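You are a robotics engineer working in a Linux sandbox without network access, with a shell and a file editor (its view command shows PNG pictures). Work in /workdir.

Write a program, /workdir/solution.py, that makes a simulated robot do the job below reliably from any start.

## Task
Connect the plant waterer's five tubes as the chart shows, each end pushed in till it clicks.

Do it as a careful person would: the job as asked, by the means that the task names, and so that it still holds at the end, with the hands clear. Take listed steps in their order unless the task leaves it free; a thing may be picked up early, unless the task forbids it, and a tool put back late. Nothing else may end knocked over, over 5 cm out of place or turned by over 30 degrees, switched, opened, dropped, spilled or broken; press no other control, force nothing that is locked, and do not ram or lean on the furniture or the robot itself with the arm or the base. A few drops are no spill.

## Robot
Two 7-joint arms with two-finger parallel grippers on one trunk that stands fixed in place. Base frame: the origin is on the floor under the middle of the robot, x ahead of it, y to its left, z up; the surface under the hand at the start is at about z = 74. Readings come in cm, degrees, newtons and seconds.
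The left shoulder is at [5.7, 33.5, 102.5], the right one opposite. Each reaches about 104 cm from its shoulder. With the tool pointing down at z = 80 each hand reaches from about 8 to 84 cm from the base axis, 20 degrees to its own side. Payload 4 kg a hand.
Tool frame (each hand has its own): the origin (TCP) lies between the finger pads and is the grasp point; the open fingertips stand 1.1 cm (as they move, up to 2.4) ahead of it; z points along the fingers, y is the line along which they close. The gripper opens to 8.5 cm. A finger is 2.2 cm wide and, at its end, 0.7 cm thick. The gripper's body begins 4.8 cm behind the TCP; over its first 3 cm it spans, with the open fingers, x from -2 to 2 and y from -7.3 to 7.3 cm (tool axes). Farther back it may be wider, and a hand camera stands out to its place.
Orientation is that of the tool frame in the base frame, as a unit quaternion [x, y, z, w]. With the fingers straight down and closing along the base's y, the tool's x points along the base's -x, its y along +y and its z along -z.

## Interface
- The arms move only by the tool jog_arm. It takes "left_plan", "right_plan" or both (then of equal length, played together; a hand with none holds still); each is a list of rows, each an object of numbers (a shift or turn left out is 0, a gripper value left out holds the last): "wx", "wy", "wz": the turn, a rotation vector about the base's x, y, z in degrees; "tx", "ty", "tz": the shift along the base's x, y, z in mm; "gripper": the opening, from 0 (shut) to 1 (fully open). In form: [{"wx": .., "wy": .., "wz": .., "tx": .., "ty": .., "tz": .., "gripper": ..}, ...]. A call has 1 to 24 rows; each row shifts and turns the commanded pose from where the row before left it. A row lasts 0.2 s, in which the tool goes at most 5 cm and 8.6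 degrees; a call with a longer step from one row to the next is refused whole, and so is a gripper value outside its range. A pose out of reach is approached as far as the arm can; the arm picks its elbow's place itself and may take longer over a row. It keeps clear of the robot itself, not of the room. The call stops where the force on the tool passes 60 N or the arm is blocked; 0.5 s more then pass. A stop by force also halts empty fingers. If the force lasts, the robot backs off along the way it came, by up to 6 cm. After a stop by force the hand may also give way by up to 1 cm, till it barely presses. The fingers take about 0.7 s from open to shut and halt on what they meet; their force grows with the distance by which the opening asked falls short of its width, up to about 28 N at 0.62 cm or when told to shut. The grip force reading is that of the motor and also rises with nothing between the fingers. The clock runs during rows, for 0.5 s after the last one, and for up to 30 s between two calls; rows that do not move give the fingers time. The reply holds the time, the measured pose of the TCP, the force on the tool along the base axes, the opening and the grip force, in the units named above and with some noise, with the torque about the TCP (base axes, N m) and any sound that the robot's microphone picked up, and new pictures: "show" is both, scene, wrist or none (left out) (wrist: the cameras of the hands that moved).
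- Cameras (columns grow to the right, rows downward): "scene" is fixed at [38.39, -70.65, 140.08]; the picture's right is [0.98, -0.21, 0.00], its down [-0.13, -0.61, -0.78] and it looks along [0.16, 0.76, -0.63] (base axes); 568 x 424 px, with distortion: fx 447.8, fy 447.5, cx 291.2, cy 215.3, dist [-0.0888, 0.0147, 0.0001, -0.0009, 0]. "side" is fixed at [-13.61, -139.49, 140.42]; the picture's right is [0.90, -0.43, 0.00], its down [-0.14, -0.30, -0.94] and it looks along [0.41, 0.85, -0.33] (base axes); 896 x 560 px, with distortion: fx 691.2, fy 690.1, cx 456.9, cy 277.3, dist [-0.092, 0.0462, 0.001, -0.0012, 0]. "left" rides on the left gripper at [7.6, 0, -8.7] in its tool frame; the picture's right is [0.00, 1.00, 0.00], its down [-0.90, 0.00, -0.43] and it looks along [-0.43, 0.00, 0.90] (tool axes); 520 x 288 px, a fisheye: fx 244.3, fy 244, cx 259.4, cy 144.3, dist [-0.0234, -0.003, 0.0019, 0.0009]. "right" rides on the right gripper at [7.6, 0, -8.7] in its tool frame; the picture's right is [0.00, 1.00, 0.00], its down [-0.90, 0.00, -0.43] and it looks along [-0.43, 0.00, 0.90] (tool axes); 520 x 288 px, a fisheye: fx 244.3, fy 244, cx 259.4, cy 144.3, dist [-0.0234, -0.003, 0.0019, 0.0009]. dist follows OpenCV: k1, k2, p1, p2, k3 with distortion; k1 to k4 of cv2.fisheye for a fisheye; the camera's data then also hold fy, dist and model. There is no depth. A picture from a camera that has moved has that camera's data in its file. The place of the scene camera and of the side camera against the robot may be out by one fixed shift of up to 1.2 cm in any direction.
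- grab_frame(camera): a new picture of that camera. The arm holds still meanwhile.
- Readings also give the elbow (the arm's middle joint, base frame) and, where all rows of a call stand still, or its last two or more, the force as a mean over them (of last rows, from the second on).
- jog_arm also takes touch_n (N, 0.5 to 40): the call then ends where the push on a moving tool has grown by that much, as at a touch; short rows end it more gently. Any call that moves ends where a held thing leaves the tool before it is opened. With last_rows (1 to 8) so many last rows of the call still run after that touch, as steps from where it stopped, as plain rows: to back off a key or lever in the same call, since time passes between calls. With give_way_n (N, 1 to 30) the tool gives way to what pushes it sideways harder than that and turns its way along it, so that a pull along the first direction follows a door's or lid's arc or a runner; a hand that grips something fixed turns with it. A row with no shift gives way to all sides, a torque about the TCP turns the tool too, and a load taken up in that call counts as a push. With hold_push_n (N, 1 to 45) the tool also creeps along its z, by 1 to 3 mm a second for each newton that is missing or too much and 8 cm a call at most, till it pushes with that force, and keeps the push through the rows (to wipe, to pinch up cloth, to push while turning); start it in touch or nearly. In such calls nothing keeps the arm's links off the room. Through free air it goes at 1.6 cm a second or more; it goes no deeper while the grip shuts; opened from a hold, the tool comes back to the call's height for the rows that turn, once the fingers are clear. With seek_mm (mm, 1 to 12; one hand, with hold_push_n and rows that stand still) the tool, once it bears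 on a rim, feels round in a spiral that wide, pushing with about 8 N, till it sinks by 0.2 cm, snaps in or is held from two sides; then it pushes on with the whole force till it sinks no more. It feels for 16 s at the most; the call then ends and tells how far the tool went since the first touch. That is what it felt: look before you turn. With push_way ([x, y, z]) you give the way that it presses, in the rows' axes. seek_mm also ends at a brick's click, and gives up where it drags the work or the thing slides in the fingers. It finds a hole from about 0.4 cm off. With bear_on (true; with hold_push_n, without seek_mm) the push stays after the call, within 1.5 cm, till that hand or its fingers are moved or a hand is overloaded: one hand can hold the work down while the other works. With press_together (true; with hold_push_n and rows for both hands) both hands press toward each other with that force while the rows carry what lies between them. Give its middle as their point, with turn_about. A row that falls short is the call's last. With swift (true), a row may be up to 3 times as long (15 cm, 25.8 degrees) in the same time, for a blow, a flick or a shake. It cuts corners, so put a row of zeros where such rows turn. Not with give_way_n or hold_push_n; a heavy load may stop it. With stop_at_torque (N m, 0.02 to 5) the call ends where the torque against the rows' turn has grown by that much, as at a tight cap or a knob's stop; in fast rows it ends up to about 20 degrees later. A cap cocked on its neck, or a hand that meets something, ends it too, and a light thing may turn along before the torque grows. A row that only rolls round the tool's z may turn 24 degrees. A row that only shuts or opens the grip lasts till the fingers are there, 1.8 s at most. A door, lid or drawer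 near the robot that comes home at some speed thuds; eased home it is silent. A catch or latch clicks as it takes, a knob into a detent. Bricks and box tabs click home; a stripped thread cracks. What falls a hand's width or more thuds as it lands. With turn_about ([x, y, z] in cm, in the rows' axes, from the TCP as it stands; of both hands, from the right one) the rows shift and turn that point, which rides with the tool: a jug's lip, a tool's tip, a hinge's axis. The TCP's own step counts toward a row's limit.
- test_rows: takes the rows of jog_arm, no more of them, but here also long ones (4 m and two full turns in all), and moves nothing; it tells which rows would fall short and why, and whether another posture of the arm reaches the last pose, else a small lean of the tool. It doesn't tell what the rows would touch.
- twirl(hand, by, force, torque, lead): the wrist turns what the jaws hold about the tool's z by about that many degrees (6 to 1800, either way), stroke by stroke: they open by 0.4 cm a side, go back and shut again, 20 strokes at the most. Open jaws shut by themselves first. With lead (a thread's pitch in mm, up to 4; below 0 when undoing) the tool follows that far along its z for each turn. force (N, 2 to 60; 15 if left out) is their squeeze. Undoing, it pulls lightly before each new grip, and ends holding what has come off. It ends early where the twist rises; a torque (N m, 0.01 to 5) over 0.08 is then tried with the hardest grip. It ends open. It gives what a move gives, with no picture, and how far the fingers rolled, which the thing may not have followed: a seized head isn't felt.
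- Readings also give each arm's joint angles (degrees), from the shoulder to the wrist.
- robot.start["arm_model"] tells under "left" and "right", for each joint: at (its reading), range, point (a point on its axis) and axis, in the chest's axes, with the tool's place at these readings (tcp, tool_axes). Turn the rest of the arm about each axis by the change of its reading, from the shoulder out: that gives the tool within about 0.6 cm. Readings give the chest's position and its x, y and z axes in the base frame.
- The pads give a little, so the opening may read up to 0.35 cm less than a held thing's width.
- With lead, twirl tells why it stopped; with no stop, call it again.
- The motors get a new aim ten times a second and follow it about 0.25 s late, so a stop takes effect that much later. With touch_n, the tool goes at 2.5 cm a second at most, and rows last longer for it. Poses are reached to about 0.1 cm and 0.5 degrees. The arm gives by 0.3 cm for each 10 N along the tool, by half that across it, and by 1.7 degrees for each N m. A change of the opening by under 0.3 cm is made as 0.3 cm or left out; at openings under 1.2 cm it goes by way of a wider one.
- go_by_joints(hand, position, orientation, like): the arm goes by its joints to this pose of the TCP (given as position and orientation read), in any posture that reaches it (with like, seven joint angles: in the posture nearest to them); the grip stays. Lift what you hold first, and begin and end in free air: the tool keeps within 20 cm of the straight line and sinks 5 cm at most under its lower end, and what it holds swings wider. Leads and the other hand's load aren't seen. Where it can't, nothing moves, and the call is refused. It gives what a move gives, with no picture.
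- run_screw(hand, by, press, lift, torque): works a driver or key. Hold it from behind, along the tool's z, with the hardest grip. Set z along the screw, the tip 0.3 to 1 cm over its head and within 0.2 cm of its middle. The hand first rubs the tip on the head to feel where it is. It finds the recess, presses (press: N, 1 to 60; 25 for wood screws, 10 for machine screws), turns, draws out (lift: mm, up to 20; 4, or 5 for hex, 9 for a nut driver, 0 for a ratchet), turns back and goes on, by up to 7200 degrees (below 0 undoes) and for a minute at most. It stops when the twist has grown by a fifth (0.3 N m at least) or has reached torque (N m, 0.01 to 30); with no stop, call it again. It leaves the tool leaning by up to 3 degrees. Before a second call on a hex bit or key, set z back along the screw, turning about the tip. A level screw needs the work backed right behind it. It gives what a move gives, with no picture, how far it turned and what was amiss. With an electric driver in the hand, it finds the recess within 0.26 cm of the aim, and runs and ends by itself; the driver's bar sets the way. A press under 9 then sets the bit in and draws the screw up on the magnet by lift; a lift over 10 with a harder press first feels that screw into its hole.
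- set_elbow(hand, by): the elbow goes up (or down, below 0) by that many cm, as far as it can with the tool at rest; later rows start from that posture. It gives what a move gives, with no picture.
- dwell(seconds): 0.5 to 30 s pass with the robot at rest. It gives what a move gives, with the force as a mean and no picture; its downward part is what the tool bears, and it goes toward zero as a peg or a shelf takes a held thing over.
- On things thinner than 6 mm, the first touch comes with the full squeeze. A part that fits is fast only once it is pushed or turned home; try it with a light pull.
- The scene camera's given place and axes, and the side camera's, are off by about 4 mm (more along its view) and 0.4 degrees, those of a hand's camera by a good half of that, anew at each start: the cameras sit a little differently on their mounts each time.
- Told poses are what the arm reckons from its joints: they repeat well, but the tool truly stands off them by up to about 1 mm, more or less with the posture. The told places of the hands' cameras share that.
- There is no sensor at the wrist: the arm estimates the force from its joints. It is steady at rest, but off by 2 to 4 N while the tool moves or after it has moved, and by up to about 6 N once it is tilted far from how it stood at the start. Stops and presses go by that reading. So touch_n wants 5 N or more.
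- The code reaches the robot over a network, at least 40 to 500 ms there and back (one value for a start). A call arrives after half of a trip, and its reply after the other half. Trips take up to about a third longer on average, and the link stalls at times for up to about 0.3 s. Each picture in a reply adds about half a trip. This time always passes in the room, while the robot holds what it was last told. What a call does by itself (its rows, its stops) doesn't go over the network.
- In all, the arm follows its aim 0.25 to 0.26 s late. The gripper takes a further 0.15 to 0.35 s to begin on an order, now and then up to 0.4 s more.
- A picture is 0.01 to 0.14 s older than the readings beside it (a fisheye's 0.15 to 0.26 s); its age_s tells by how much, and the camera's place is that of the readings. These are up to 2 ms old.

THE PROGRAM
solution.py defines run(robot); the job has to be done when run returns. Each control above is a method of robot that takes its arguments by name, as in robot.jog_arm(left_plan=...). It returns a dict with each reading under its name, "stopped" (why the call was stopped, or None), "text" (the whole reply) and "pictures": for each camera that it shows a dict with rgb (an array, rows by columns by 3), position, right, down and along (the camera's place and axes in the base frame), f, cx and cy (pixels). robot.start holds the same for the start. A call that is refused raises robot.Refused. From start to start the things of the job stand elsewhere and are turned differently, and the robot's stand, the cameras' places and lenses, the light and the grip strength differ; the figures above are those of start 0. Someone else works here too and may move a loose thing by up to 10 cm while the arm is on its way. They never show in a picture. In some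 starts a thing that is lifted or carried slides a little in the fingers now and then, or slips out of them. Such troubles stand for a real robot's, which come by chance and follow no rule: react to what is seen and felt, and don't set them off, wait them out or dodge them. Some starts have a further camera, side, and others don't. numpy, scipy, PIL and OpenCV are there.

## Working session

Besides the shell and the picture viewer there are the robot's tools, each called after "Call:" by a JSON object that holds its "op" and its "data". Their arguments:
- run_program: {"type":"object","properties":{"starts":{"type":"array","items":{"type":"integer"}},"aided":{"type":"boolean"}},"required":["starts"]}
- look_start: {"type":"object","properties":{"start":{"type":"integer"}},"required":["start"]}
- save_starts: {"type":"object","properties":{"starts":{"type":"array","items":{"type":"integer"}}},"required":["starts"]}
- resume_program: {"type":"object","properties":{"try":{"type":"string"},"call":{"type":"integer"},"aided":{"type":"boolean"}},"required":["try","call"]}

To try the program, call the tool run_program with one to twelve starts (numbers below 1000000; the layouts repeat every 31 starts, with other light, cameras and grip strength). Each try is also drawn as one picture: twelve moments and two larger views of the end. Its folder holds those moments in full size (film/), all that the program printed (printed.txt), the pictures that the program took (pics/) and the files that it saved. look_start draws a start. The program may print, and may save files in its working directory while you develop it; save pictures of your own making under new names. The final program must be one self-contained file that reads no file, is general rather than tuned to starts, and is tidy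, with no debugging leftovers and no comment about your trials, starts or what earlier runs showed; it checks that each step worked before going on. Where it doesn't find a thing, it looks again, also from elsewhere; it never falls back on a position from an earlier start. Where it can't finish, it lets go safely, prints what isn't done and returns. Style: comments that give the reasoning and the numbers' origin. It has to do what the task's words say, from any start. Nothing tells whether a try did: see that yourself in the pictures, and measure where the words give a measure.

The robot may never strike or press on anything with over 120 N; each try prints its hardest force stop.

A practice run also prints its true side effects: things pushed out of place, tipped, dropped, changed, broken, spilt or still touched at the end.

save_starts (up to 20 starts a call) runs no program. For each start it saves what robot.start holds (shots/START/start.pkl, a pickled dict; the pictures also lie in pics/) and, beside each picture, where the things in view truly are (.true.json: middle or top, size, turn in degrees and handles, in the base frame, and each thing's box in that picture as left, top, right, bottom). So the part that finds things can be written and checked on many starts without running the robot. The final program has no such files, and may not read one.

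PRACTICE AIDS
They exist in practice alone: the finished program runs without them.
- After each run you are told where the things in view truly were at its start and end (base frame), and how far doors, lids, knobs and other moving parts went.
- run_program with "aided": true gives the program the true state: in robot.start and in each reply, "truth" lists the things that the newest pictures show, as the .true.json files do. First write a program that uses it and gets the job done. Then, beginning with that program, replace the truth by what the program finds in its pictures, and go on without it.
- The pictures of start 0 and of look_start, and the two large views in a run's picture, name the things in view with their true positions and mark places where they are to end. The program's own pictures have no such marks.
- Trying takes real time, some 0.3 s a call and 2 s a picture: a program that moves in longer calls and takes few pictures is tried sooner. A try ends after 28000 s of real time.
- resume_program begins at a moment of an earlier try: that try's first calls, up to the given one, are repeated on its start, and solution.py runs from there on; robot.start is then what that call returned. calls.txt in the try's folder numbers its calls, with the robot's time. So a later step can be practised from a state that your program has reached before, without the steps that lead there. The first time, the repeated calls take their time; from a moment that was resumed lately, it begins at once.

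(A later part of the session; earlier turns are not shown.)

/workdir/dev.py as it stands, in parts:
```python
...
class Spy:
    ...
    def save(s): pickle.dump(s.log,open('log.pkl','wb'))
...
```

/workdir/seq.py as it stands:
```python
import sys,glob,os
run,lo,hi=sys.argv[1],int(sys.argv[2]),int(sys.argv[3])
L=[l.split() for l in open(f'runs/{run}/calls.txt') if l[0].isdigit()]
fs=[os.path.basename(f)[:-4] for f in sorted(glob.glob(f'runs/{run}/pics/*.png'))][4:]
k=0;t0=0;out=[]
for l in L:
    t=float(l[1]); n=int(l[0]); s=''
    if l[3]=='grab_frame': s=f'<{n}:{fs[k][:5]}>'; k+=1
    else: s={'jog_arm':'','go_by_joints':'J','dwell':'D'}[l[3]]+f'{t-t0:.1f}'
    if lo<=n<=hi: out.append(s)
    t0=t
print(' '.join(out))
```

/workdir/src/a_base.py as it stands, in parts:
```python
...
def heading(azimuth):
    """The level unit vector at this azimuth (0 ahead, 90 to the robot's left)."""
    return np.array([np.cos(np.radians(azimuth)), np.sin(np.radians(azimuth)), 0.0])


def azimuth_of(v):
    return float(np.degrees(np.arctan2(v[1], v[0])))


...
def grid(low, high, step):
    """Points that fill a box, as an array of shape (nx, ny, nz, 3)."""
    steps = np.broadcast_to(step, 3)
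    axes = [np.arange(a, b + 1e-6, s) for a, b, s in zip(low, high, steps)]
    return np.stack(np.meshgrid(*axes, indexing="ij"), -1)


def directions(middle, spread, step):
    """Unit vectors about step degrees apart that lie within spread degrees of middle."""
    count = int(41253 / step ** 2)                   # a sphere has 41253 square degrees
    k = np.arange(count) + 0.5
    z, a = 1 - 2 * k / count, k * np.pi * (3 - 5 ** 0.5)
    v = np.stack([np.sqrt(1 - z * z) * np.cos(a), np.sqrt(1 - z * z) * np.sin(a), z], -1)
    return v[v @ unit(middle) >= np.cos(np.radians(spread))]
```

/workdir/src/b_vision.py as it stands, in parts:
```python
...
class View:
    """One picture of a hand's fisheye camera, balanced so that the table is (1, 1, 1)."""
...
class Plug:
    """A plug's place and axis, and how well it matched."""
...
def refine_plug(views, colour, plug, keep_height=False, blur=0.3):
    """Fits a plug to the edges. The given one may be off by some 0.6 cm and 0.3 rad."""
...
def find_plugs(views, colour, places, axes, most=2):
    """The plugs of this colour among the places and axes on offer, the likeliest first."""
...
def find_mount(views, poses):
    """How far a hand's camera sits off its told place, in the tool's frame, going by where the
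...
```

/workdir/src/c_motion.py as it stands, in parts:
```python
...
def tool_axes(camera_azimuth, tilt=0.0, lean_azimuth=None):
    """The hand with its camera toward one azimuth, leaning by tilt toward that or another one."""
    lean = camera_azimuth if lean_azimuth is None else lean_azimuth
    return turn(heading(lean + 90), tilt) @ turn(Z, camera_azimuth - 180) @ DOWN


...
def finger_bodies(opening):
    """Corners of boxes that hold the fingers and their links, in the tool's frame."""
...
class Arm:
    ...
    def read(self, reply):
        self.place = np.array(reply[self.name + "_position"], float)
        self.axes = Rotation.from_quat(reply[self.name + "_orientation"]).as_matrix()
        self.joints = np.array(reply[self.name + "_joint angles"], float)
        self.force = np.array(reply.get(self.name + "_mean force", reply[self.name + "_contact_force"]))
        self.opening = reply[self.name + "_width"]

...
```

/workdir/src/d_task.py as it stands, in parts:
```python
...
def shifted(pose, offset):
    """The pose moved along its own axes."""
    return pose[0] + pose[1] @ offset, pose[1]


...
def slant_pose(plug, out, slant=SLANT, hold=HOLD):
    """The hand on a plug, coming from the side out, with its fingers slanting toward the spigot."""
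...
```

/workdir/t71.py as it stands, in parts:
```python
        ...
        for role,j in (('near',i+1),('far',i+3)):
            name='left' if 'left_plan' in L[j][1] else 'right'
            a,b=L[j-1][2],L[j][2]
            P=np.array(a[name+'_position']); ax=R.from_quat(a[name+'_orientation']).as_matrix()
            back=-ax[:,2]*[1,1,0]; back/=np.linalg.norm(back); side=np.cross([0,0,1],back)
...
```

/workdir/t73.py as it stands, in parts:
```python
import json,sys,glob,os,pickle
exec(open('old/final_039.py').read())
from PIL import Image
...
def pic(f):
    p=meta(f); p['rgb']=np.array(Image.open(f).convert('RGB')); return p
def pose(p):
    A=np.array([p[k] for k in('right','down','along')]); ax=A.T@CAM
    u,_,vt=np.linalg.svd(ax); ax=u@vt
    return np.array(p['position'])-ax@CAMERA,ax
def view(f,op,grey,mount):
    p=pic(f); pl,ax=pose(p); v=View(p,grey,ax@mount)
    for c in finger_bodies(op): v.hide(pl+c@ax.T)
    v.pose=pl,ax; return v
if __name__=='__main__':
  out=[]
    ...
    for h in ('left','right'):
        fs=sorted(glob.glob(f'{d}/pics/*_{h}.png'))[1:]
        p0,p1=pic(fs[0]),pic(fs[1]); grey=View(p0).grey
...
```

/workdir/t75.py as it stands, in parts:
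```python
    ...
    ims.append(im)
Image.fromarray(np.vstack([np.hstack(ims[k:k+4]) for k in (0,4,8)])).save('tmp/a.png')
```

Call:
{"op": "run_program", "data": {"starts": [62021,155022,279023,403024,527026,651027,775030,93003,186013,310019,434025,558009]}}

```text
start 62021: the program ran to its end; ended at 890 s after 387 calls; force stops 0; side effects: none; picture: runs/045_start62021/film.png
truly, at the start (base frame, cm): blue tube middle [27.2, 19.2, 74.4]; blue tube connector middle [36.6, 21.4, 74.7], turned -90.0 degrees; blue tube connector middle [36.6, 17.0, 74.7], turned -90.0 degrees; black tube middle [24.7, 9.8, 74.3]; black tube connector middle [33.9, 12.9, 74.7], turned -85.0 degrees; black tube connector middle [34.3, 8.5, 74.7], turned -85.0 degrees; green tube middle [34.2, 4.8, 74.4]; green tube connector middle [43.8, 5.9, 74.7], turned -97.0 degrees; green tube connector middle [43.3, 1.5, 74.7], turned -97.0 degrees; red tube middle [28.1, -24.4, 74.4]; red tube connector middle [37.7, -25.5, 74.7], turned -110.0 degrees; red tube connector middle [36.2, -29.6, 74.7], turned -110.0 degrees; yellow tube middle [34.6, -39.4, 74.4]; yellow tube connector middle [44.1, -37.4, 74.7], turned -91.0 degrees; yellow tube connector middle [44.0, -41.8, 74.7], turned -91.0 degrees; sealed water tank middle [55.0, 11.6, 79.6], turned -100.0 degrees
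truly, at the end (base frame, cm): blue tube middle [47.1, -20.3, 90.2]; blue tube connector middle [51.9, -27.7, 82.9], turned 139.0 degrees; blue tube connector middle [41.0, -15.1, 80.7], turned 124.0 degrees; black tube middle [47.7, 2.6, 90.7]; black tube connector middle [39.8, -3.7, 80.8], turned 80.0 degrees; black tube connector middle [55.4, 11.5, 86.3], turned 34.0 degrees; green tube middle [45.9, -19.7, 90.9]; green tube connector middle [41.4, -18.9, 80.7], turned -30.0 degrees; green tube connector middle [52.4, -19.5, 82.9], turned -9.0 degrees; red tube middle [45.9, -9.3, 90.7]; red tube connector middle [53.0, -11.3, 82.9], turned -180.0 degrees; red tube connector middle [40.2, -7.6, 80.7], turned -141.0 degrees; yellow tube middle [47.2, -8.4, 90.5]; yellow tube connector middle [40.6, -11.3, 80.7], turned 70.0 degrees; yellow tube connector middle [53.5, -3.2, 82.9], turned 37.0 degrees; dip tube middle [45.2, 30.5, 79.9], turned 90.0 degrees
All five tubes are connected; each end clicked.

start 155022: the program ran to its end; ended at 840 s after 386 calls; force stops 0; side effects: none; picture: runs/045_start155022/film.png
truly, at the start (base frame, cm): blue tube middle [34.4, 28.3, 74.4]; blue tube connector middle [43.4, 31.9, 74.7], turned -82.0 degrees; blue tube connector middle [44.0, 27.5, 74.7], turned -81.0 degrees; black tube middle [33.3, 20.8, 74.4]; black tube connector middle [42.5, 23.7, 74.7], turned -83.0 degrees; black tube connector middle [43.0, 19.3, 74.7], turned -83.0 degrees; green tube middle [24.3, 15.8, 74.3]; green tube connector middle [33.9, 17.1, 74.7], turned -96.0 degrees; green tube connector middle [33.4, 12.7, 74.7], turned -96.0 degrees; red tube middle [31.1, -20.0, 74.4]; red tube connector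 middle [39.9, -16.1, 74.7], turned -80.0 degrees; red tube connector middle [40.7, -20.4, 74.7], turned -80.0 degrees; yellow tube middle [24.0, -31.6, 74.3]; yellow tube connector middle [33.0, -28.1, 74.7], turned -82.0 degrees; yellow tube connector middle [33.6, -32.5, 74.7], turned -82.0 degrees; dip tube middle [48.8, 40.5, 79.9], turned 90.0 degrees
truly, at the end (base frame, cm): blue tube middle [47.3, -11.8, 89.5]; blue tube connector middle [52.1, -20.4, 83.0], turned 138.0 degrees; blue tube connector middle [42.4, -6.3, 80.7], turned 117.0 degrees; black tube middle [50.5, 10.9, 90.7]; black tube connector middle [59.6, 18.0, 86.3], turned -109.0 degrees; black tube connector middle [42.2, 5.2, 80.7], turned -61.0 degrees; green tube middle [47.1, -10.2, 90.9]; green tube connector middle [52.3, -12.2, 82.9], turned 138.0 degrees; green tube connector middle [42.5, -10.0, 80.7], turned 114.0 degrees; red tube middle [46.6, -1.0, 90.9]; red tube connector middle [52.4, -4.0, 82.9], turned -176.0 degrees; red tube connector middle [42.2, 1.3, 80.7], turned -149.0 degrees; yellow tube middle [47.4, -0.2, 90.8]; yellow tube connector middle [42.3, -2.5, 80.7], turned 65.0 degrees; yellow tube connector middle [52.6, 4.2, 82.9], turned 42.0 degrees; dip tube middle [45.2, 40.5, 79.9], turned 90.0 degrees
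All five tubes are connected; each end clicked.

start 279023: the program ran to its end; ended at 893 s after 387 calls; force stops 0; side effects: none; picture: runs/045_start279023/film.png
truly, at the start (base frame, cm): blue tube middle [32.2, 31.5, 74.2]; blue tube connector middle [40.4, 36.5, 74.7], turned -72.0 degrees; blue tube connector middle [41.8, 32.3, 74.7], turned -72.0 degrees; black tube middle [35.0, 20.0, 74.4]; black tube connector middle [44.1, 22.9, 74.7], turned -87.0 degrees; black tube connector middle [44.6, 18.6, 74.7], turned -86.0 degrees; green tube middle [43.1, 23.6, 74.4]; green tube connector middle [52.6, 21.6, 74.7], turned -115.0 degrees; green tube connector middle [50.7, 17.6, 74.7], turned -115.0 degrees; red tube middle [41.3, -12.7, 74.4]; red tube connector middle [50.7, -10.3, 74.7], turned -89.0 degrees; red tube connector middle [50.8, -14.7, 74.7], turned -89.0 degrees; yellow tube middle [37.7, -19.5, 74.4]; yellow tube connector middle [47.3, -18.6, 74.7], turned -98.0 degrees; yellow tube connector middle [46.7, -22.9, 74.7], turned -97.0 degrees; dip tube middle [55.2, 45.5, 79.9], turned 90.0 degrees
truly, at the end (base frame, cm): blue tube middle [56.6, -4.8, 89.7]; blue tube connector middle [62.0, -12.6, 83.0], turned 131.0 degrees; blue tube connector middle [51.0, -0.8, 80.7], turned 121.0 degrees; black tube middle [57.5, 17.4, 90.4]; black tube connector middle [49.6, 10.5, 80.7], turned 74.0 degrees; black tube connector middle [65.2, 26.8, 86.3], turned 32.0 degrees; green tube middle [55.9, -4.6, 91.0]; green tube connector middle [51.4, -4.6, 80.7], turned -28.0 degrees; green tube connector middle [62.3, -4.5, 83.0], turned -6.0 degrees; red tube middle [55.7, 5.4, 90.8]; red tube connector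 middle [62.6, 3.8, 82.9], turned -179.0 degrees; red tube connector middle [50.1, 6.7, 80.7], turned -141.0 degrees; yellow tube middle [56.9, 6.3, 90.5]; yellow tube connector middle [50.5, 2.9, 80.7], turned 72.0 degrees; yellow tube connector middle [62.9, 12.0, 82.9], turned 40.0 degrees; dip tube middle [55.2, 45.5, 79.9], turned 90.0 degrees
All five tubes are connected; each end clicked.

start 403024: the program ran to its end; ended at 852 s after 384 calls; force stops 0; side effects: none; picture: runs/045_start403024/film.png
truly, at the start (base frame, cm): blue tube middle [42.1, 38.4, 74.4]; blue tube connector middle [50.7, 42.6, 74.7], turned -76.0 degrees; blue tube connector middle [51.8, 38.3, 74.7], turned -76.0 degrees; black tube middle [29.7, 35.2, 74.4]; black tube connector middle [39.3, 33.7, 74.7], turned -112.0 degrees; black tube connector middle [37.6, 29.7, 74.7], turned -112.0 degrees; green tube middle [40.3, 28.2, 74.4]; green tube connector middle [50.0, 28.4, 74.7], turned -102.0 degrees; green tube connector middle [49.1, 24.1, 74.7], turned -102.0 degrees; red tube middle [33.4, -4.6, 74.4]; red tube connector middle [43.0, -5.9, 74.7], turned -111.0 degrees; red tube connector middle [41.4, -10.0, 74.7], turned -111.0 degrees; yellow tube middle [38.8, -20.5, 74.4]; yellow tube connector middle [48.3, -18.6, 74.7], turned -92.0 degrees; yellow tube connector middle [48.2, -23.0, 74.7], turned -92.0 degrees; dip tube middle [50.2, 50.5, 79.9], turned 90.0 degrees
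truly, at the end (base frame, cm): blue tube middle [51.7, -0.8, 89.2]; blue tube connector middle [58.1, -9.1, 83.0], turned 129.0 degrees; blue tube connector middle [45.1, 4.9, 80.7], turned 116.0 degrees; black tube middle [53.9, 22.0, 90.5]; black tube connector middle [45.1, 16.3, 80.7], turned 68.0 degrees; black tube connector middle [62.7, 30.2, 86.3], turned 30.0 degrees; green tube middle [50.8, 0.3, 90.8]; green tube connector middle [45.2, 1.1, 80.7], turned -34.0 degrees; green tube connector middle [58.0, -0.9, 82.9], turned -5.0 degrees; red tube middle [50.8, 10.1, 90.7]; red tube connector middle [57.8, 7.3, 83.0], turned -173.0 degrees; red tube connector middle [45.1, 12.5, 80.7], turned -143.0 degrees; yellow tube middle [51.5, 10.9, 90.6]; yellow tube connector middle [45.1, 8.7, 80.7], turned 67.0 degrees; yellow tube connector middle [57.7, 15.5, 82.9], turned 41.0 degrees; sealed water tank middle [62.2, 30.3, 79.6], turned -100.0 degrees
All five tubes are connected; each end clicked.

start 527026: the program ran to its end; ended at 825 s after 385 calls; force stops 0; side effects: none; picture: runs/045_start527026/film.png
truly, at the start (base frame, cm): blue tube middle [36.9, 31.4, 74.4]; blue tube connector middle [46.5, 31.7, 74.7], turned -102.0 degrees; blue tube connector middle [45.6, 27.5, 74.7], turned -101.0 degrees; black tube middle [46.7, 25.3, 74.4]; black tube connector middle [56.6, 25.3, 74.7], turned -125.0 degrees; black tube connector middle [54.1, 21.7, 74.7], turned -125.0 degrees; green tube middle [43.7, 15.5, 74.4]; green tube connector middle [53.1, 17.6, 74.7], turned -90.0 degrees; green tube connector middle [53.1, 13.2, 74.7], turned -90.0 degrees; red tube middle [32.8, -14.2, 74.3]; red tube connector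 middle [41.1, -9.4, 74.7], turned -74.0 degrees; red tube connector middle [42.4, -13.6, 74.7], turned -74.0 degrees; yellow tube middle [46.7, -23.9, 74.4]; yellow tube connector middle [56.1, -26.2, 74.7], turned -117.0 degrees; yellow tube connector middle [54.1, -30.1, 74.7], turned -117.0 degrees; sealed water tank middle [66.0, 21.3, 79.6], turned -94.0 degrees
truly, at the end (base frame, cm): blue tube middle [58.1, -9.9, 90.5]; blue tube connector middle [63.0, -16.4, 82.9], turned 135.0 degrees; blue tube connector middle [52.2, -5.7, 80.7], turned 117.0 degrees; black tube middle [59.6, 12.6, 90.4]; black tube connector middle [51.8, 5.7, 80.7], turned 57.0 degrees; black tube connector middle [66.5, 21.3, 86.3], turned 31.0 degrees; green tube middle [56.5, -9.1, 91.0]; green tube connector middle [52.3, -9.4, 80.7], turned -35.0 degrees; green tube connector middle [62.5, -8.1, 82.9], turned -3.0 degrees; red tube middle [56.3, 0.6, 90.9]; red tube connector middle [51.9, 1.9, 80.7], turned 71.0 degrees; red tube connector middle [62.0, 0.1, 83.0], turned 41.0 degrees; yellow tube middle [57.1, 2.0, 90.7]; yellow tube connector middle [52.0, -1.9, 80.7], turned 70.0 degrees; yellow tube connector middle [61.6, 8.2, 82.9], turned 46.0 degrees; dip tube middle [55.2, 40.5, 79.9], turned 90.0 degrees
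All five tubes are connected; each end clicked.

start 651027: the program ran to its end; ended at 843 s after 384 calls; force stops 0; side effects: none; picture: runs/045_start651027/film.png
truly, at the start (base frame, cm): blue tube middle [28.4, 28.9, 74.5]; blue tube connector middle [37.6, 31.8, 74.7], turned -84.0 degrees; blue tube connector middle [37.8, 27.6, 74.7], turned -84.0 degrees; black tube middle [35.5, 27.5, 74.4]; black tube connector middle [44.9, 30.1, 74.7], turned -88.0 degrees; black tube connector middle [45.0, 25.7, 74.7], turned -88.0 degrees; green tube middle [39.4, 18.5, 74.4]; green tube connector middle [48.9, 20.7, 74.7], turned -90.0 degrees; green tube connector middle [48.9, 16.3, 74.7], turned -90.0 degrees; red tube middle [38.3, -15.9, 74.4]; red tube connector middle [46.1, -10.2, 74.7], turned -67.0 degrees; red tube connector middle [47.8, -14.2, 74.7], turned -67.0 degrees; yellow tube middle [31.5, -28.0, 74.4]; yellow tube connector middle [39.2, -22.1, 74.7], turned -66.0 degrees; yellow tube connector middle [41.0, -26.2, 74.7], turned -66.0 degrees; herb trough middle [59.2, -0.4, 79.6], turned -93.0 degrees
truly, at the end (base frame, cm): blue tube middle [51.5, -5.5, 90.2]; blue tube connector middle [56.9, -12.6, 82.9], turned 138.0 degrees; blue tube connector middle [45.0, -0.4, 80.7], turned 121.0 degrees; black tube middle [52.0, 18.5, 90.3]; black tube connector middle [60.1, 27.5, 86.3], turned -116.0 degrees; black tube connector middle [44.3, 11.0, 80.7], turned -66.0 degrees; green tube middle [50.3, -4.9, 90.8]; green tube connector middle [45.3, -4.2, 80.7], turned -32.0 degrees; green tube connector middle [57.3, -4.4, 83.0], turned -8.0 degrees; red tube middle [50.9, 5.5, 90.7]; red tube connector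 middle [57.7, 3.8, 82.9], turned 177.0 degrees; red tube connector middle [44.5, 7.1, 80.7], turned -146.0 degrees; yellow tube middle [50.6, 7.6, 90.5]; yellow tube connector middle [58.1, 12.0, 82.9], turned 178.0 degrees; yellow tube connector middle [44.8, 3.4, 80.7], turned -143.0 degrees; dip tube middle [50.2, 45.5, 79.9], turned 90.0 degrees
All five tubes are connected; each end clicked.

start 775030: the program ran to its end; ended at 802 s after 397 calls; force stops 0; side effects: none; picture: runs/045_start775030/film.png
truly, at the start (base frame, cm): blue tube middle [46.0, 19.6, 74.4]; blue tube connector middle [54.9, 23.4, 74.7], turned -80.0 degrees; blue tube connector middle [55.6, 19.0, 74.7], turned -80.0 degrees; black tube middle [42.3, 11.6, 74.4]; black tube connector middle [51.8, 13.7, 74.7], turned -91.0 degrees; black tube connector middle [51.7, 9.3, 74.7], turned -91.0 degrees; green tube middle [39.3, 4.5, 74.4]; green tube connector middle [48.9, 6.2, 74.7], turned -93.0 degrees; green tube connector middle [48.6, 1.8, 74.7], turned -93.0 degrees; red tube middle [31.3, -21.7, 74.2]; red tube connector middle [40.8, -19.9, 74.7], turned -93.0 degrees; red tube connector middle [40.6, -24.3, 74.7], turned -93.0 degrees; yellow tube middle [32.7, -34.0, 74.3]; yellow tube connector middle [42.2, -32.1, 74.7], turned -92.0 degrees; yellow tube connector middle [42.0, -36.5, 74.7], turned -92.0 degrees; drip pump middle [50.3, -12.2, 76.8], turned -96.0 degrees
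truly, at the end (base frame, cm): blue tube middle [57.8, -21.7, 90.0]; blue tube connector middle [63.2, -29.4, 82.9], turned 131.0 degrees; blue tube connector middle [51.1, -16.1, 80.7], turned 108.0 degrees; black tube middle [59.4, 1.7, 90.9]; black tube connector middle [52.3, -4.8, 80.7], turned 64.0 degrees; black tube connector middle [66.6, 10.6, 86.3], turned 32.0 degrees; green tube middle [56.0, -21.0, 90.8]; green tube connector middle [50.7, -19.9, 80.7], turned -36.0 degrees; green tube connector middle [63.2, -21.3, 83.0], turned 7.0 degrees; red tube middle [57.2, -11.0, 90.7]; red tube connector middle [51.9, -8.6, 80.8], turned 60.0 degrees; red tube connector middle [63.2, -12.9, 83.0], turned 45.0 degrees; yellow tube middle [56.9, -9.2, 90.7]; yellow tube connector middle [51.5, -12.3, 80.7], turned 60.0 degrees; yellow tube connector middle [63.2, -4.8, 82.9], turned 38.0 degrees; dip tube middle [55.2, 30.5, 79.9], turned 90.0 degrees
All five tubes are connected; each end clicked.

start 93003: the program ran to its end; ended at 1153 s after 465 calls; force stops 0; side effects: none; picture: runs/045_start93003/film.png
truly, at the start (base frame, cm): blue tube middle [41.4, 34.6, 74.4]; blue tube connector middle [50.6, 32.0, 74.7], turned -118.0 degrees; blue tube connector middle [49.7, 30.4, 74.7], turned -105.0 degrees; black tube middle [35.9, 22.7, 75.9]; black tube connector middle [45.0, 24.9, 74.9], turned 134.0 degrees; black tube connector middle [44.7, 20.0, 74.7], turned 69.0 degrees; green tube middle [32.7, 15.0, 74.3]; green tube connector middle [42.3, 14.3, 74.7], turned -108.0 degrees; green tube connector middle [41.0, 10.1, 74.7], turned -107.0 degrees; red tube middle [37.9, -22.4, 74.4]; red tube connector middle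 [45.6, -16.6, 74.7], turned -66.0 degrees; red tube connector middle [47.3, -20.6, 74.7], turned -66.0 degrees; yellow tube middle [43.7, -29.5, 74.4]; yellow tube connector middle [53.3, -28.0, 74.7], turned -94.0 degrees; yellow tube connector middle [53.0, -32.4, 74.7], turned -94.0 degrees; dip tube middle [55.2, 40.5, 79.9], turned 90.0 degrees
truly, at the end (base frame, cm): blue tube middle [55.8, -13.1, 89.9]; blue tube connector middle [62.1, -21.2, 82.9], turned 132.0 degrees; blue tube connector middle [50.4, -5.9, 80.7], turned 116.0 degrees; black tube middle [58.0, 9.5, 91.1]; black tube connector middle [50.1, 5.6, 80.7], turned 32.0 degrees; black tube connector middle [66.9, 16.1, 86.3], turned -19.0 degrees; green tube middle [56.3, -10.7, 90.8]; green tube connector middle [50.6, -9.7, 80.7], turned -33.0 degrees; green tube connector middle [62.2, -13.0, 82.9], turned -2.0 degrees; red tube middle [55.6, -1.4, 90.7]; red tube connector middle [62.3, -4.8, 82.9], turned -174.0 degrees; red tube connector middle [50.2, 1.7, 80.7], turned -146.0 degrees; yellow tube middle [56.3, -0.4, 90.7]; yellow tube connector middle [50.4, -2.1, 80.7], turned 65.0 degrees; yellow tube connector middle [62.4, 3.3, 82.9], turned 41.0 degrees; dip tube middle [55.2, 40.5, 79.9], turned 90.0 degrees
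black tube: the hanging plug isn't in sight
black tube: the left hand met something
black tube: the left hand met something
black tube: the left hand met something
All five tubes are connected; each end clicked.

start 186013: the program ran to its end; ended at 1009 s after 421 calls; force stops 0; side effects: none; picture: runs/045_start186013/film.png
truly, at the start (base frame, cm): blue tube middle [23.1, 31.1, 74.4]; blue tube connector middle [29.3, 38.5, 74.7], turned -54.0 degrees; blue tube connector middle [31.9, 34.9, 74.7], turned -54.0 degrees; black tube middle [32.3, 24.6, 74.4]; black tube connector middle [40.4, 29.0, 74.7], turned -65.0 degrees; black tube connector middle [42.3, 25.0, 74.7], turned -65.0 degrees; green tube middle [25.1, 18.2, 74.4]; green tube connector middle [34.0, 22.0, 74.7], turned -80.0 degrees; green tube connector middle [34.8, 17.7, 74.7], turned -80.0 degrees; red tube middle [28.4, -10.7, 74.4]; red tube connector middle [38.1, -10.5, 74.7], turned -103.0 degrees; red tube connector middle [37.1, -14.8, 74.7], turned -102.0 degrees; yellow tube middle [27.7, -22.9, 74.4]; yellow tube connector middle [37.0, -20.2, 74.7], turned -88.0 degrees; yellow tube connector middle [37.2, -24.6, 74.7], turned -88.0 degrees; dip tube middle [47.4, 45.5, 79.9], turned 90.0 degrees
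truly, at the end (base frame, cm): blue tube middle [40.9, -7.4, 90.0]; blue tube connector middle [36.1, 0.0, 80.7], turned -27.0 degrees; blue tube connector middle [47.3, -15.0, 82.9], turned -7.0 degrees; black tube middle [43.0, 17.3, 90.8]; black tube connector middle [52.8, 22.8, 86.3], turned -80.0 degrees; black tube connector middle [35.4, 11.4, 80.8], turned -56.0 degrees; green tube middle [41.3, -5.0, 91.0]; green tube connector middle [36.4, -3.8, 80.7], turned -30.0 degrees; green tube connector middle [47.1, -6.9, 82.9], turned -4.0 degrees; red tube middle [40.5, 4.6, 90.7]; red tube connector middle [46.9, 1.4, 82.9], turned -173.0 degrees; red tube connector middle [35.6, 7.6, 80.7], turned -141.0 degrees; yellow tube middle [41.2, 5.6, 90.8]; yellow tube connector middle [35.9, 3.8, 80.7], turned 68.0 degrees; yellow tube connector middle [46.7, 9.6, 82.9], turned 40.0 degrees; sealed water tank middle [52.4, 22.9, 79.6], turned -97.0 degrees
black tube: the hand has pushed the hanging plug aside
All five tubes are connected; each end clicked.

start 310019: the program ran to its end; ended at 924 s after 383 calls; force stops 0; side effects: none; picture: runs/045_start310019/film.png
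truly, at the start (base frame, cm): blue tube middle [32.6, 32.3, 74.8]; blue tube connector middle [40.5, 37.5, 74.7], turned -65.0 degrees; blue tube connector middle [42.4, 33.5, 74.7], turned -65.0 degrees; black tube middle [24.7, 29.7, 74.4]; black tube connector middle [34.3, 28.8, 74.7], turned -109.0 degrees; black tube connector middle [32.9, 24.6, 74.7], turned -109.0 degrees; green tube middle [36.2, 27.0, 74.4]; green tube connector middle [45.2, 23.3, 74.7], turned -126.0 degrees; green tube connector middle [42.6, 19.8, 74.7], turned -126.0 degrees; red tube middle [23.2, -17.0, 74.5]; red tube connector middle [30.1, -10.2, 74.8], turned -58.0 degrees; red tube connector middle [32.2, -13.7, 74.7], turned -57.0 degrees; yellow tube middle [25.6, -17.0, 74.6]; yellow tube connector middle [34.8, -20.2, 74.7], turned -122.0 degrees; yellow tube connector middle [32.4, -23.7, 74.7], turned -121.0 degrees; herb trough middle [54.4, -2.3, 79.6], turned -89.0 degrees
truly, at the end (base frame, cm): blue tube middle [47.4, -6.5, 89.6]; blue tube connector middle [53.0, -14.5, 83.0], turned 121.0 degrees; blue tube connector middle [42.7, -0.9, 80.7], turned 113.0 degrees; black tube middle [49.1, 16.7, 91.0]; black tube connector middle [56.4, 24.9, 86.3], turned -115.0 degrees; black tube connector middle [42.1, 10.5, 80.7], turned -64.0 degrees; green tube middle [47.3, -4.8, 90.9]; green tube connector middle [52.8, -6.4, 82.9], turned 139.0 degrees; green tube connector middle [42.9, -4.7, 80.7], turned 118.0 degrees; red tube middle [46.6, 4.3, 90.9]; red tube connector middle [52.6, 1.8, 82.9], turned -177.0 degrees; red tube connector middle [42.3, 6.7, 80.7], turned -146.0 degrees; yellow tube middle [47.6, 5.3, 90.8]; yellow tube connector middle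 [42.5, 2.9, 80.7], turned 70.0 degrees; yellow tube connector middle [52.5, 10.0, 82.9], turned 44.0 degrees; dip tube middle [45.2, 45.5, 79.9], turned 90.0 degrees
All five tubes are connected; each end clicked.

start 434025: the program ran to its end; ended at 835 s after 389 calls; force stops 0; side effects: none; picture: runs/045_start434025/film.png
truly, at the start (base frame, cm): blue tube middle [33.4, 32.6, 74.4]; blue tube connector middle [42.1, 36.5, 74.7], turned -79.0 degrees; blue tube connector middle [43.1, 32.2, 74.7], turned -79.0 degrees; black tube middle [39.5, 27.0, 74.4]; black tube connector middle [48.9, 29.2, 74.7], turned -90.0 degrees; black tube connector middle [48.9, 24.8, 74.7], turned -90.0 degrees; green tube middle [29.2, 23.8, 74.4]; green tube connector middle [38.6, 22.9, 74.8], turned -111.0 degrees; green tube connector middle [37.4, 18.1, 74.7], turned -114.0 degrees; red tube middle [39.2, -18.9, 74.8]; red tube connector middle [46.9, -13.6, 74.7], turned 133.0 degrees; red tube connector middle [47.7, -15.9, 74.8], turned 102.0 degrees; yellow tube middle [35.0, -20.1, 74.6]; yellow tube connector middle [44.3, -21.6, 74.7], turned -111.0 degrees; yellow tube connector middle [43.6, -24.3, 74.7], turned -104.0 degrees; dip tube middle [50.2, 45.5, 79.9], turned 90.0 degrees
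truly, at the end (base frame, cm): blue tube middle [52.3, -6.1, 89.4]; blue tube connector middle [57.9, -14.5, 83.0], turned 133.0 degrees; blue tube connector middle [46.7, -0.7, 80.7], turned 121.0 degrees; black tube middle [53.3, 18.1, 90.5]; black tube connector middle [46.2, 10.7, 80.7], turned 70.0 degrees; black tube connector middle [59.9, 28.1, 86.3], turned 28.0 degrees; green tube middle [51.5, -5.3, 90.9]; green tube connector middle [46.9, -4.5, 80.7], turned -33.0 degrees; green tube connector middle [57.8, -6.3, 83.0], turned -7.0 degrees; red tube middle [51.5, 4.3, 90.9]; red tube connector middle [46.4, 6.9, 80.7], turned 30.0 degrees; red tube connector middle [57.7, 1.9, 82.9], turned -9.0 degrees; yellow tube middle [51.3, 6.4, 90.8]; yellow tube connector middle [57.6, 10.1, 82.9], turned -171.0 degrees; yellow tube connector middle [46.5, 3.1, 80.7], turned -143.0 degrees; dip tube middle [50.2, 45.5, 79.9], turned 90.0 degrees
All five tubes are connected; each end clicked.

start 558009: the program ran to its end; ended at 988 s after 384 calls; force stops 0; side effects: none; picture: runs/045_start558009/film.png
truly, at the start (base frame, cm): blue tube middle [33.7, 39.9, 74.3]; blue tube connector middle [42.7, 36.5, 74.7], turned -123.0 degrees; blue tube connector middle [40.3, 32.9, 74.7], turned -124.0 degrees; black tube middle [31.8, 27.1, 73.7]; black tube connector middle [42.0, 27.6, 74.8], turned 106.0 degrees; black tube connector middle [37.8, 35.1, 75.7], turned 125.0 degrees; green tube middle [42.3, 19.3, 74.4]; green tube connector middle [51.9, 21.0, 74.7], turned -92.0 degrees; green tube connector middle [51.5, 16.7, 74.7], turned -93.0 degrees; red tube middle [39.9, -13.3, 74.4]; red tube connector middle [49.1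, -10.4, 74.7], turned -86.0 degrees; red tube connector middle [49.4, -14.8, 74.7], turned -86.0 degrees; yellow tube middle [41.9, -20.9, 74.4]; yellow tube connector middle [51.6, -20.1, 74.7], turned -98.0 degrees; yellow tube connector middle [50.9, -24.4, 74.7], turned -98.0 degrees; dip tube middle [55.2, 45.5, 79.9], turned 90.0 degrees
truly, at the end (base frame, cm): blue tube middle [57.7, -6.8, 90.3]; blue tube connector middle [61.8, -14.9, 82.9], turned 136.0 degrees; blue tube connector middle [52.9, -1.3, 80.7], turned 119.0 degrees; black tube middle [59.7, 16.5, 91.0]; black tube connector middle [68.0, 24.1, 86.3], turned -149.0 degrees; black tube connector middle [52.5, 10.1, 80.7], turned -114.0 degrees; green tube middle [56.9, -6.2, 90.4]; green tube connector middle [52.9, -5.1, 80.7], turned -38.0 degrees; green tube connector middle [62.1, -6.8, 82.9], turned -10.0 degrees; red tube middle [56.7, 4.0, 90.9]; red tube connector middle [62.4, 1.4, 82.9], turned -177.0 degrees; red tube connector middle [52.7, 6.3, 80.7], turned -148.0 degrees; yellow tube middle [57.7, 5.0, 90.8]; yellow tube connector middle [52.8, 2.5, 80.7], turned 64.0 degrees; yellow tube connector middle [62.7, 9.6, 82.9], turned 35.0 degrees; dip tube middle [55.2, 45.5, 79.9], turned 90.0 degrees
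All five tubes are connected; each end clicked.
```

```bash
cd /workdir; python3 seq.py 045_start93003 228 400 | fold -w 230; ls runs/045_start93003/film
```

```text
J2.9 1.9 1.9 <231:271_l> J14.9 1.2 J2.6 1.7 <236:277_l> 1.7 <238:279_l> 3.3 7.8 <241:282_l> 4.1 1.6 1.8 2.6 3.0 2.2 3.9 J5.7 1.2 D2.8 <252:294_r> 1.5 <254:296_r> 3.2 1.4 D2.8 <258:300_r> 1.5 <260:303_r> 2.7 1.4 D2.8 <264:307_r> 1.
6 <266:309_r> 4.5 <268:311_r> 4.0 <270:313_r> 2.1 1.8 <273:316_r> 2.0 2.8 1.8 1.4 J10.5 1.2 D2.9 <281:325_l> 1.6 <283:327_l> 5.6 1.6 D2.8 <287:331_l> 1.5 <289:333_l> 5.6 1.6 D2.8 <293:338_l> 1.5 <295:340_l> 5.8 2.0 17.4 1.8 2.0 2.
4 2.6 1.7 J14.1 1.3 <306:352_l> J13.8 1.2 1.9 <310:357_r> 1.5 J8.8 1.7 <314:361_r> 1.8 <316:363_r> 2.9 7.7 <319:366_r> 4.0 1.6 1.8 3.3 3.0 2.2 2.6 2.2 D2.8 <329:377_l> 1.6 <331:379_l> 5.2 <333:381_l> 4.1 <335:383_l> 2.0 1.8 <338:3
86_l> 1.8 3.0 1.8 1.6 J8.8 1.2 D2.8 <346:395_r> 1.6 <348:397_r> 2.5 <350:399_r> 4.0 <352:401_r> 2.1 1.7 <355:404_r> 2.1 3.5 <358:407_r> 2.1 2.3 <361:410_r> <362:411_l> 1.9 <364:413_r> <365:414_l> 2.0 <367:416_r> <368:417_l> 2.0 1.
4 1.8 4.2 1.2 4.1 1.4 2.2 2.2 2.5 1.7 J14.2 1.7 <382:432_l> J14.1 1.2 J16.7 1.7 <387:438_l> J18.3 1.1 <390:441_l> 2.9 7.7 <393:445_l> 3.9 2.2 1.4 1.9 4.0 3.0 2.2
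00_0s.png
01_50s.png
02_98s.png
03_145s.png
04_206s.png
05_292s.png
06_371s.png
07_514s.png
08_708s.png
09_881s.png
10_1030s.png
11_1153s.png
```

View /workdir/runs/045_start93003/film.png

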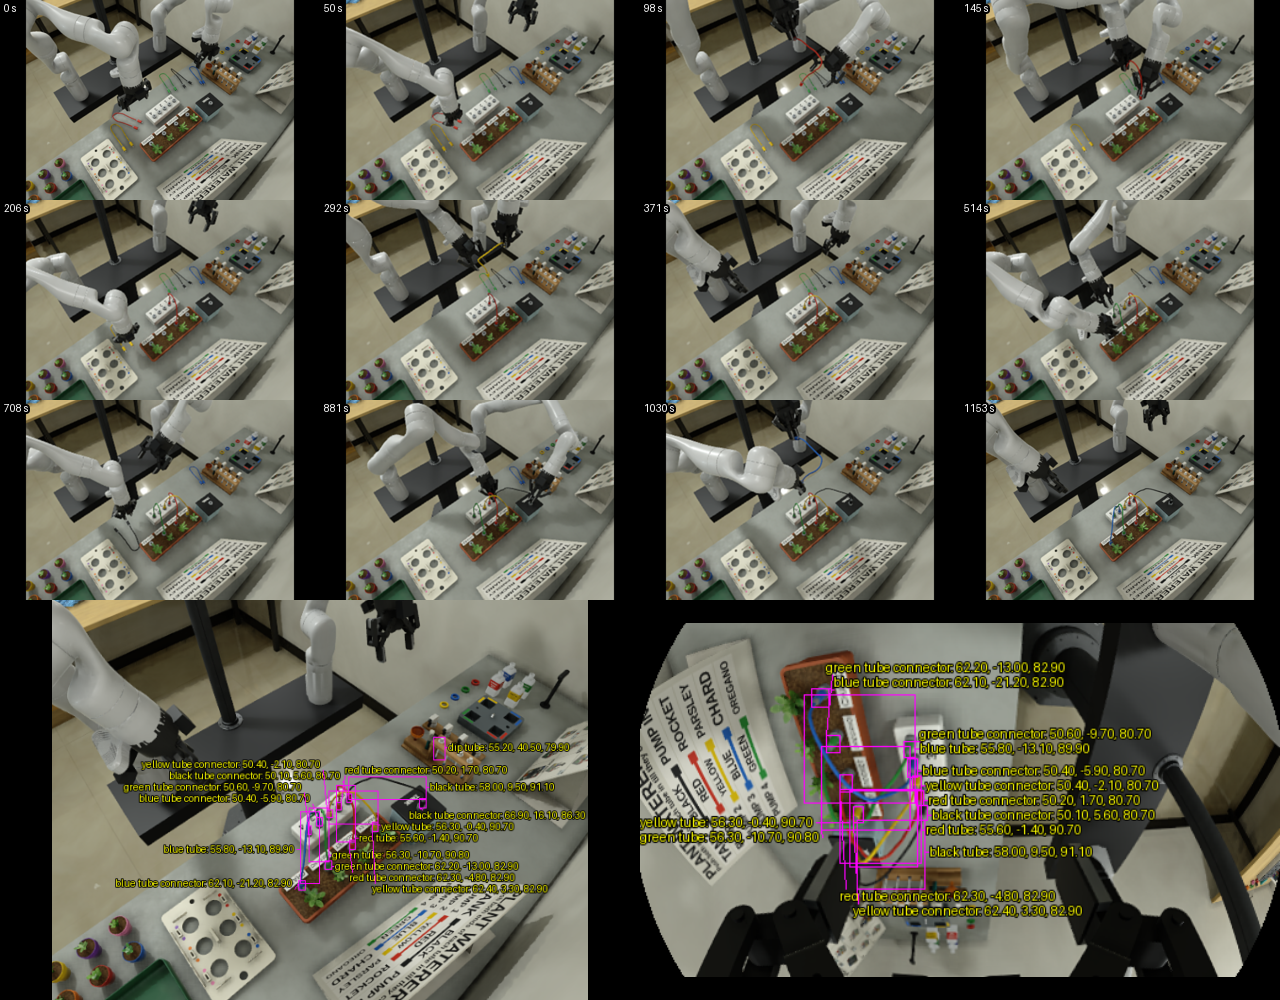

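```bash
cd /workdir && cat > t78.py <<'EOF'
exec(open('t73.py').read().split("if __name__")[0].replace('final_039','final_043'))
d='runs/045_start93003/pics/'
ns=['294_right','307_right','316_right','325_left','327_left','340_left']
im=Image.new('RGB',(1040,288*3))
for k,n in enumerate(ns): im.paste(Image.open(d+n+'.png'),(520*(k%2),288*(k//2)))
im.save('tmp/a.png')
for h,prs in (('left',(('325','327'),('331','333'),('338','340'),('377','379'))),('right',(('294','296'),('300','303'),('307','309'),('395','397')))):
    fs=sorted(glob.glob(f'{d}*_{h}.png'))[1:]
    p0,p1=pic(fs[0]),pic(fs[1]); grey=View(p0).grey
    mount=find_mount([View(p0),View(p1,grey)],[pose(p0),pose(p1)])
    for pr in prs:
        vs=[view(d+n+f'_{h}.png',8.5,grey,mount) for n in pr]
        mid=(vs[0].pose[0]+vs[1].pose[0])/2; out=heading(azimuth_of(vs[0].pose[1][:,0]*[1,1,0]))
        below=mid-10.8*out-10*Z
        P=find_plugs(vs,'black',grid(below-[12,12,14],below+[12,12,14],0.3),directions(-Z,100,11),3)
        print(h,pr,'below',below,[(q.place-below,q.axis,round(q.score,2)) for q in (refine_plug(vs,'black',p) for p in P)])
EOF
python3 t78.py
```

```text
left ('325', '327') below [ 47.19  -6.46 102.5 ] [(array([-1.6 , -4.41,  0.3 ]), array([-0.29, -0.03, -0.96]), 0.94), (array([-1.24, -8.16, -1.73]), array([-0.21,  0.96, -0.2 ]), 0.58), (array([-11.57,  -3.41,   5.72]), array([-0.02, -1.  , -0.02]), 0.33)]
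left ('331', '333') below [ 47.14  -6.46 102.59] [(array([-1.56, -4.61,  0.34]), array([-0.3 , -0.03, -0.95]), 0.95), (array([ -6.04, -12.36,   3.15]), array([ 0.37, -0.88, -0.29]), 0.47), (array([-12.32,  -3.34,   5.65]), array([ 0.09, -0.99,  0.06]), 0.34)]
left ('338', '340') below [ 47.17  -6.42 102.54] [(array([-1.51, -5.07,  0.35]), array([-0.31,  0.  , -0.95]), 0.97), (array([-12.12,  -3.27,   5.69]), array([ 0.19, -0.97,  0.12]), 0.34), (array([-2.55, -9.94, -2.59]), array([-0.3 , -0.74, -0.6 ]), 0.42)]
left ('377', '379') below [ 49.88  -0.04 102.53] [(array([-0.52, -4.34, -0.47]), array([-0.31, -0.18, -0.94]), 0.91), (array([-7.17,  3.94,  7.58]), array([-0.23, -0.97, -0.12]), 0.39), (array([-11.75,  -3.87,   5.72]), array([-0.08, -1.  , -0.01]), 0.33)]
right ('294', '296') below [ 52.04   4.07 102.51] [(array([-1.53,  1.6 ,  9.02]), array([-0.07,  0.24, -0.97]), 0.98), (array([  4.21,  11.96, -13.04]), array([ 0.4 ,  0.91, -0.14]), 0.52), (array([  9.8 ,   6.74, -12.55]), array([-0.42, -0.9 ,  0.12]), 0.48)]
right ('300', '303') below [ 52.06   4.01 102.51] [(array([  2.66,  11.1 , -11.58]), array([ 0.51,  0.82, -0.27]), 0.45), (array([  4.67,  12.2 , -13.47]), array([0.17, 0.98, 0.09]), 0.5), (array([-4.9 ,  5.09, -2.99]), array([-0.82,  0.38, -0.43]), 0.38)]
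right ('307', '309') below [ 52.06   3.94 102.5 ] [(array([-1.52,  1.25,  8.38]), array([-0.07,  0.22, -0.97]), 1.0), (array([  3.94,  11.89, -12.8 ]), array([ 0.35,  0.93, -0.07]), 0.44), (array([ 10.6 ,   7.06, -13.27]), array([-0.21, -0.98, -0.04]), 0.52)]
right ('395', '397') below [ 51.42   2.39 102.5 ] [(array([-5.37,  0.38,  1.72]), array([-0.  ,  0.32, -0.95]), 0.95), (array([  4.55,  10.99, -13.16]), array([ 0.68,  0.58, -0.45]), 0.53), (array([  3.04,  11.93, -11.43]), array([0.17, 0.98, 0.08]), 0.44)]
```

View /workdir/tmp/a.png

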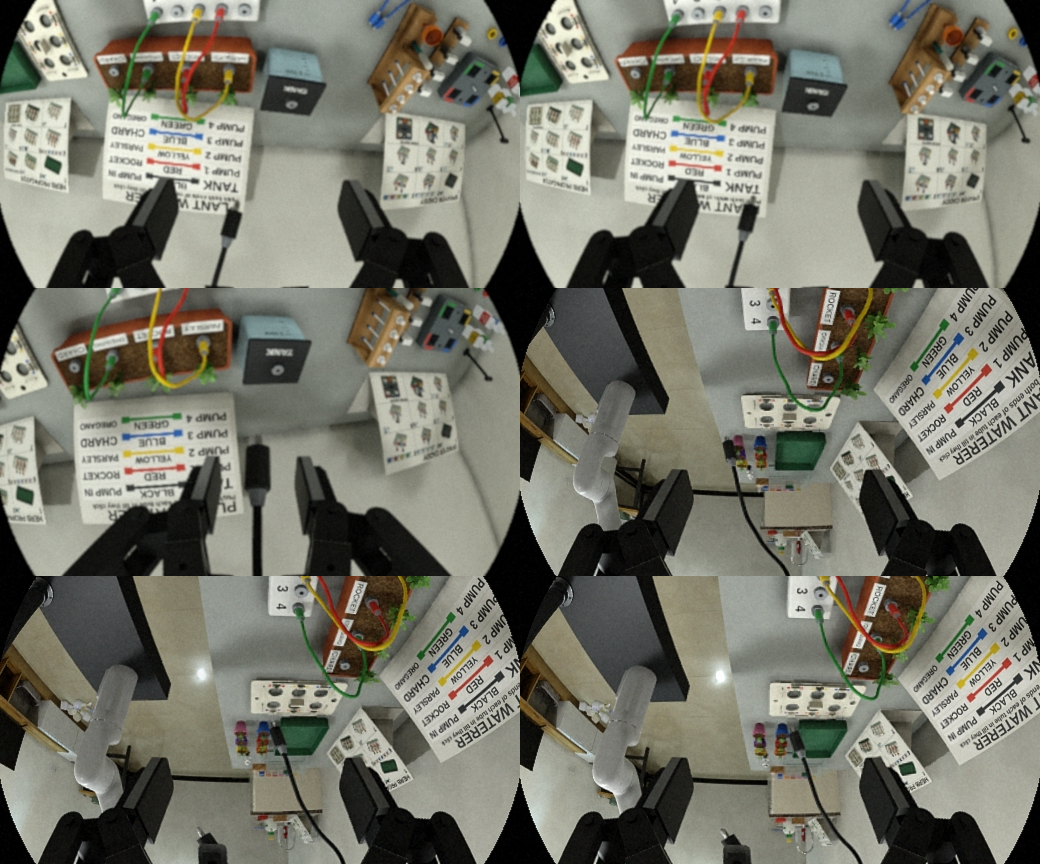

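```bash
cd /workdir && cat > t79.py <<'EOF'
exec(open('t73.py').read().split("if __name__")[0].replace('final_039','final_043'))
def pts(pose,op):
    P=np.concatenate([np.linspace(c[:4],c[4:],7).reshape(-1,3) for c in finger_bodies(op)])
    return pose[0]+P@pose[1].T
def gap(a,oa,b,ob): return cKDTree(pts(a,oa)).query(pts(b,ob))[0].min()
def ps(r,h): return np.array(r[h+'_position']),Rotation.from_quat(r[h+'_orientation']).as_matrix()
def parse(r):
    d={}
    for l in r['text'].splitlines():
        k,_,v=l.partition(': ')
        if k.endswith(('position','orientation','width')): d[k]=eval(v)
    return d
if __name__=='__main__':
  rows=[]
  for f in sorted(glob.glob('runs/0[24]*/log.pkl')):
    if f[5:8] not in ('024','026','027','028','042'): continue
    L=pickle.load(open(f,'rb'))
    for i,e in enumerate(L):
        if e[0]=='jog_arm' and e[1].get('touch_n')==10 and i+1<len(L):
            d=parse(e[2]); h='left' if 'left_plan' in e[1] else 'right'; o='right' if h=='left' else 'left'
            if d[h+'_width']>8 and 1.2<d[o+'_width']<1.6:
                rows.append((gap(ps(d,h),8.5,ps(d,o),1.4),f[5:-8],i+1,h,e[2]['stopped']))
  print(len(rows),np.percentile([r[0] for r in rows],(0,1,5,25,50,100)))
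  for r in sorted(rows)[:16]: print(round(r[0],2),*r[1:4],str(r[4])[:60])
  print([ (round(r[0],2),)+r[1:4] for r in rows if r[4]])
  below=np.array([47.19,-6.46,102.5]); hp=(below+7.6*heading(175)+15*Z,tool_axes(175,-3))
  for off,ax in (([-1.6,-4.41,0.3],[-0.29,-0.03,-0.96]),([-1.51,-5.07,0.35],[-0.31,0,-0.95])):
    p=slant_pose(Plug(below+off,ax),heading(92))
    print([ (s,round(gap(shifted(p,[0,s,-6.5]),8.5,hp,1.4),2)) for s in (-6.8,-3.8,-2,-0.8,0.8,2,3.8,6.8)],[round(gap(shifted(p,[0,0,z]),4,hp,1.4),2) for z in (-5,-2.5,0)])
EOF
python3 t79.py
```

```text
1072 [ 0.07  1.54  2.18  4.95  7.24 20.98]
0.07 024_start112 557 right None
0.38 027_start13 290 left None
0.83 027_start12 367 left None
1.16 027_start17 37 left None
1.17 026_start131 333 right None
1.23 026_start143 200 left None
1.28 027_start13 221 left None
1.3 027_start13 234 left None
1.51 027_start12 289 right None
1.52 027_start15 209 right None
1.53 026_start152 333 right None
1.55 027_start13 247 left None
1.57 027_start16 397 right None
1.58 024_start118 262 right None
1.58 027_start16 217 right None
1.59 024_start112 203 left None
[]
[(-6.8, np.float64(0.47)), (-3.8, np.float64(0.13)), (-2, np.float64(0.66)), (-0.8, np.float64(0.28)), (0.8, np.float64(1.53)), (2, np.float64(2.66)), (3.8, np.float64(4.39)), (6.8, np.float64(7.35))] [np.float64(0.93), np.float64(1.12), np.float64(0.9)]
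[(-6.8, np.float64(0.31)), (-3.8, np.float64(0.3)), (-2, np.float64(0.65)), (-0.8, np.float64(0.41)), (0.8, np.float64(1.85)), (2, np.float64(3.0)), (3.8, np.float64(4.75)), (6.8, np.float64(7.65))] [np.float64(1.25), np.float64(1.53), np.float64(1.69)]
```

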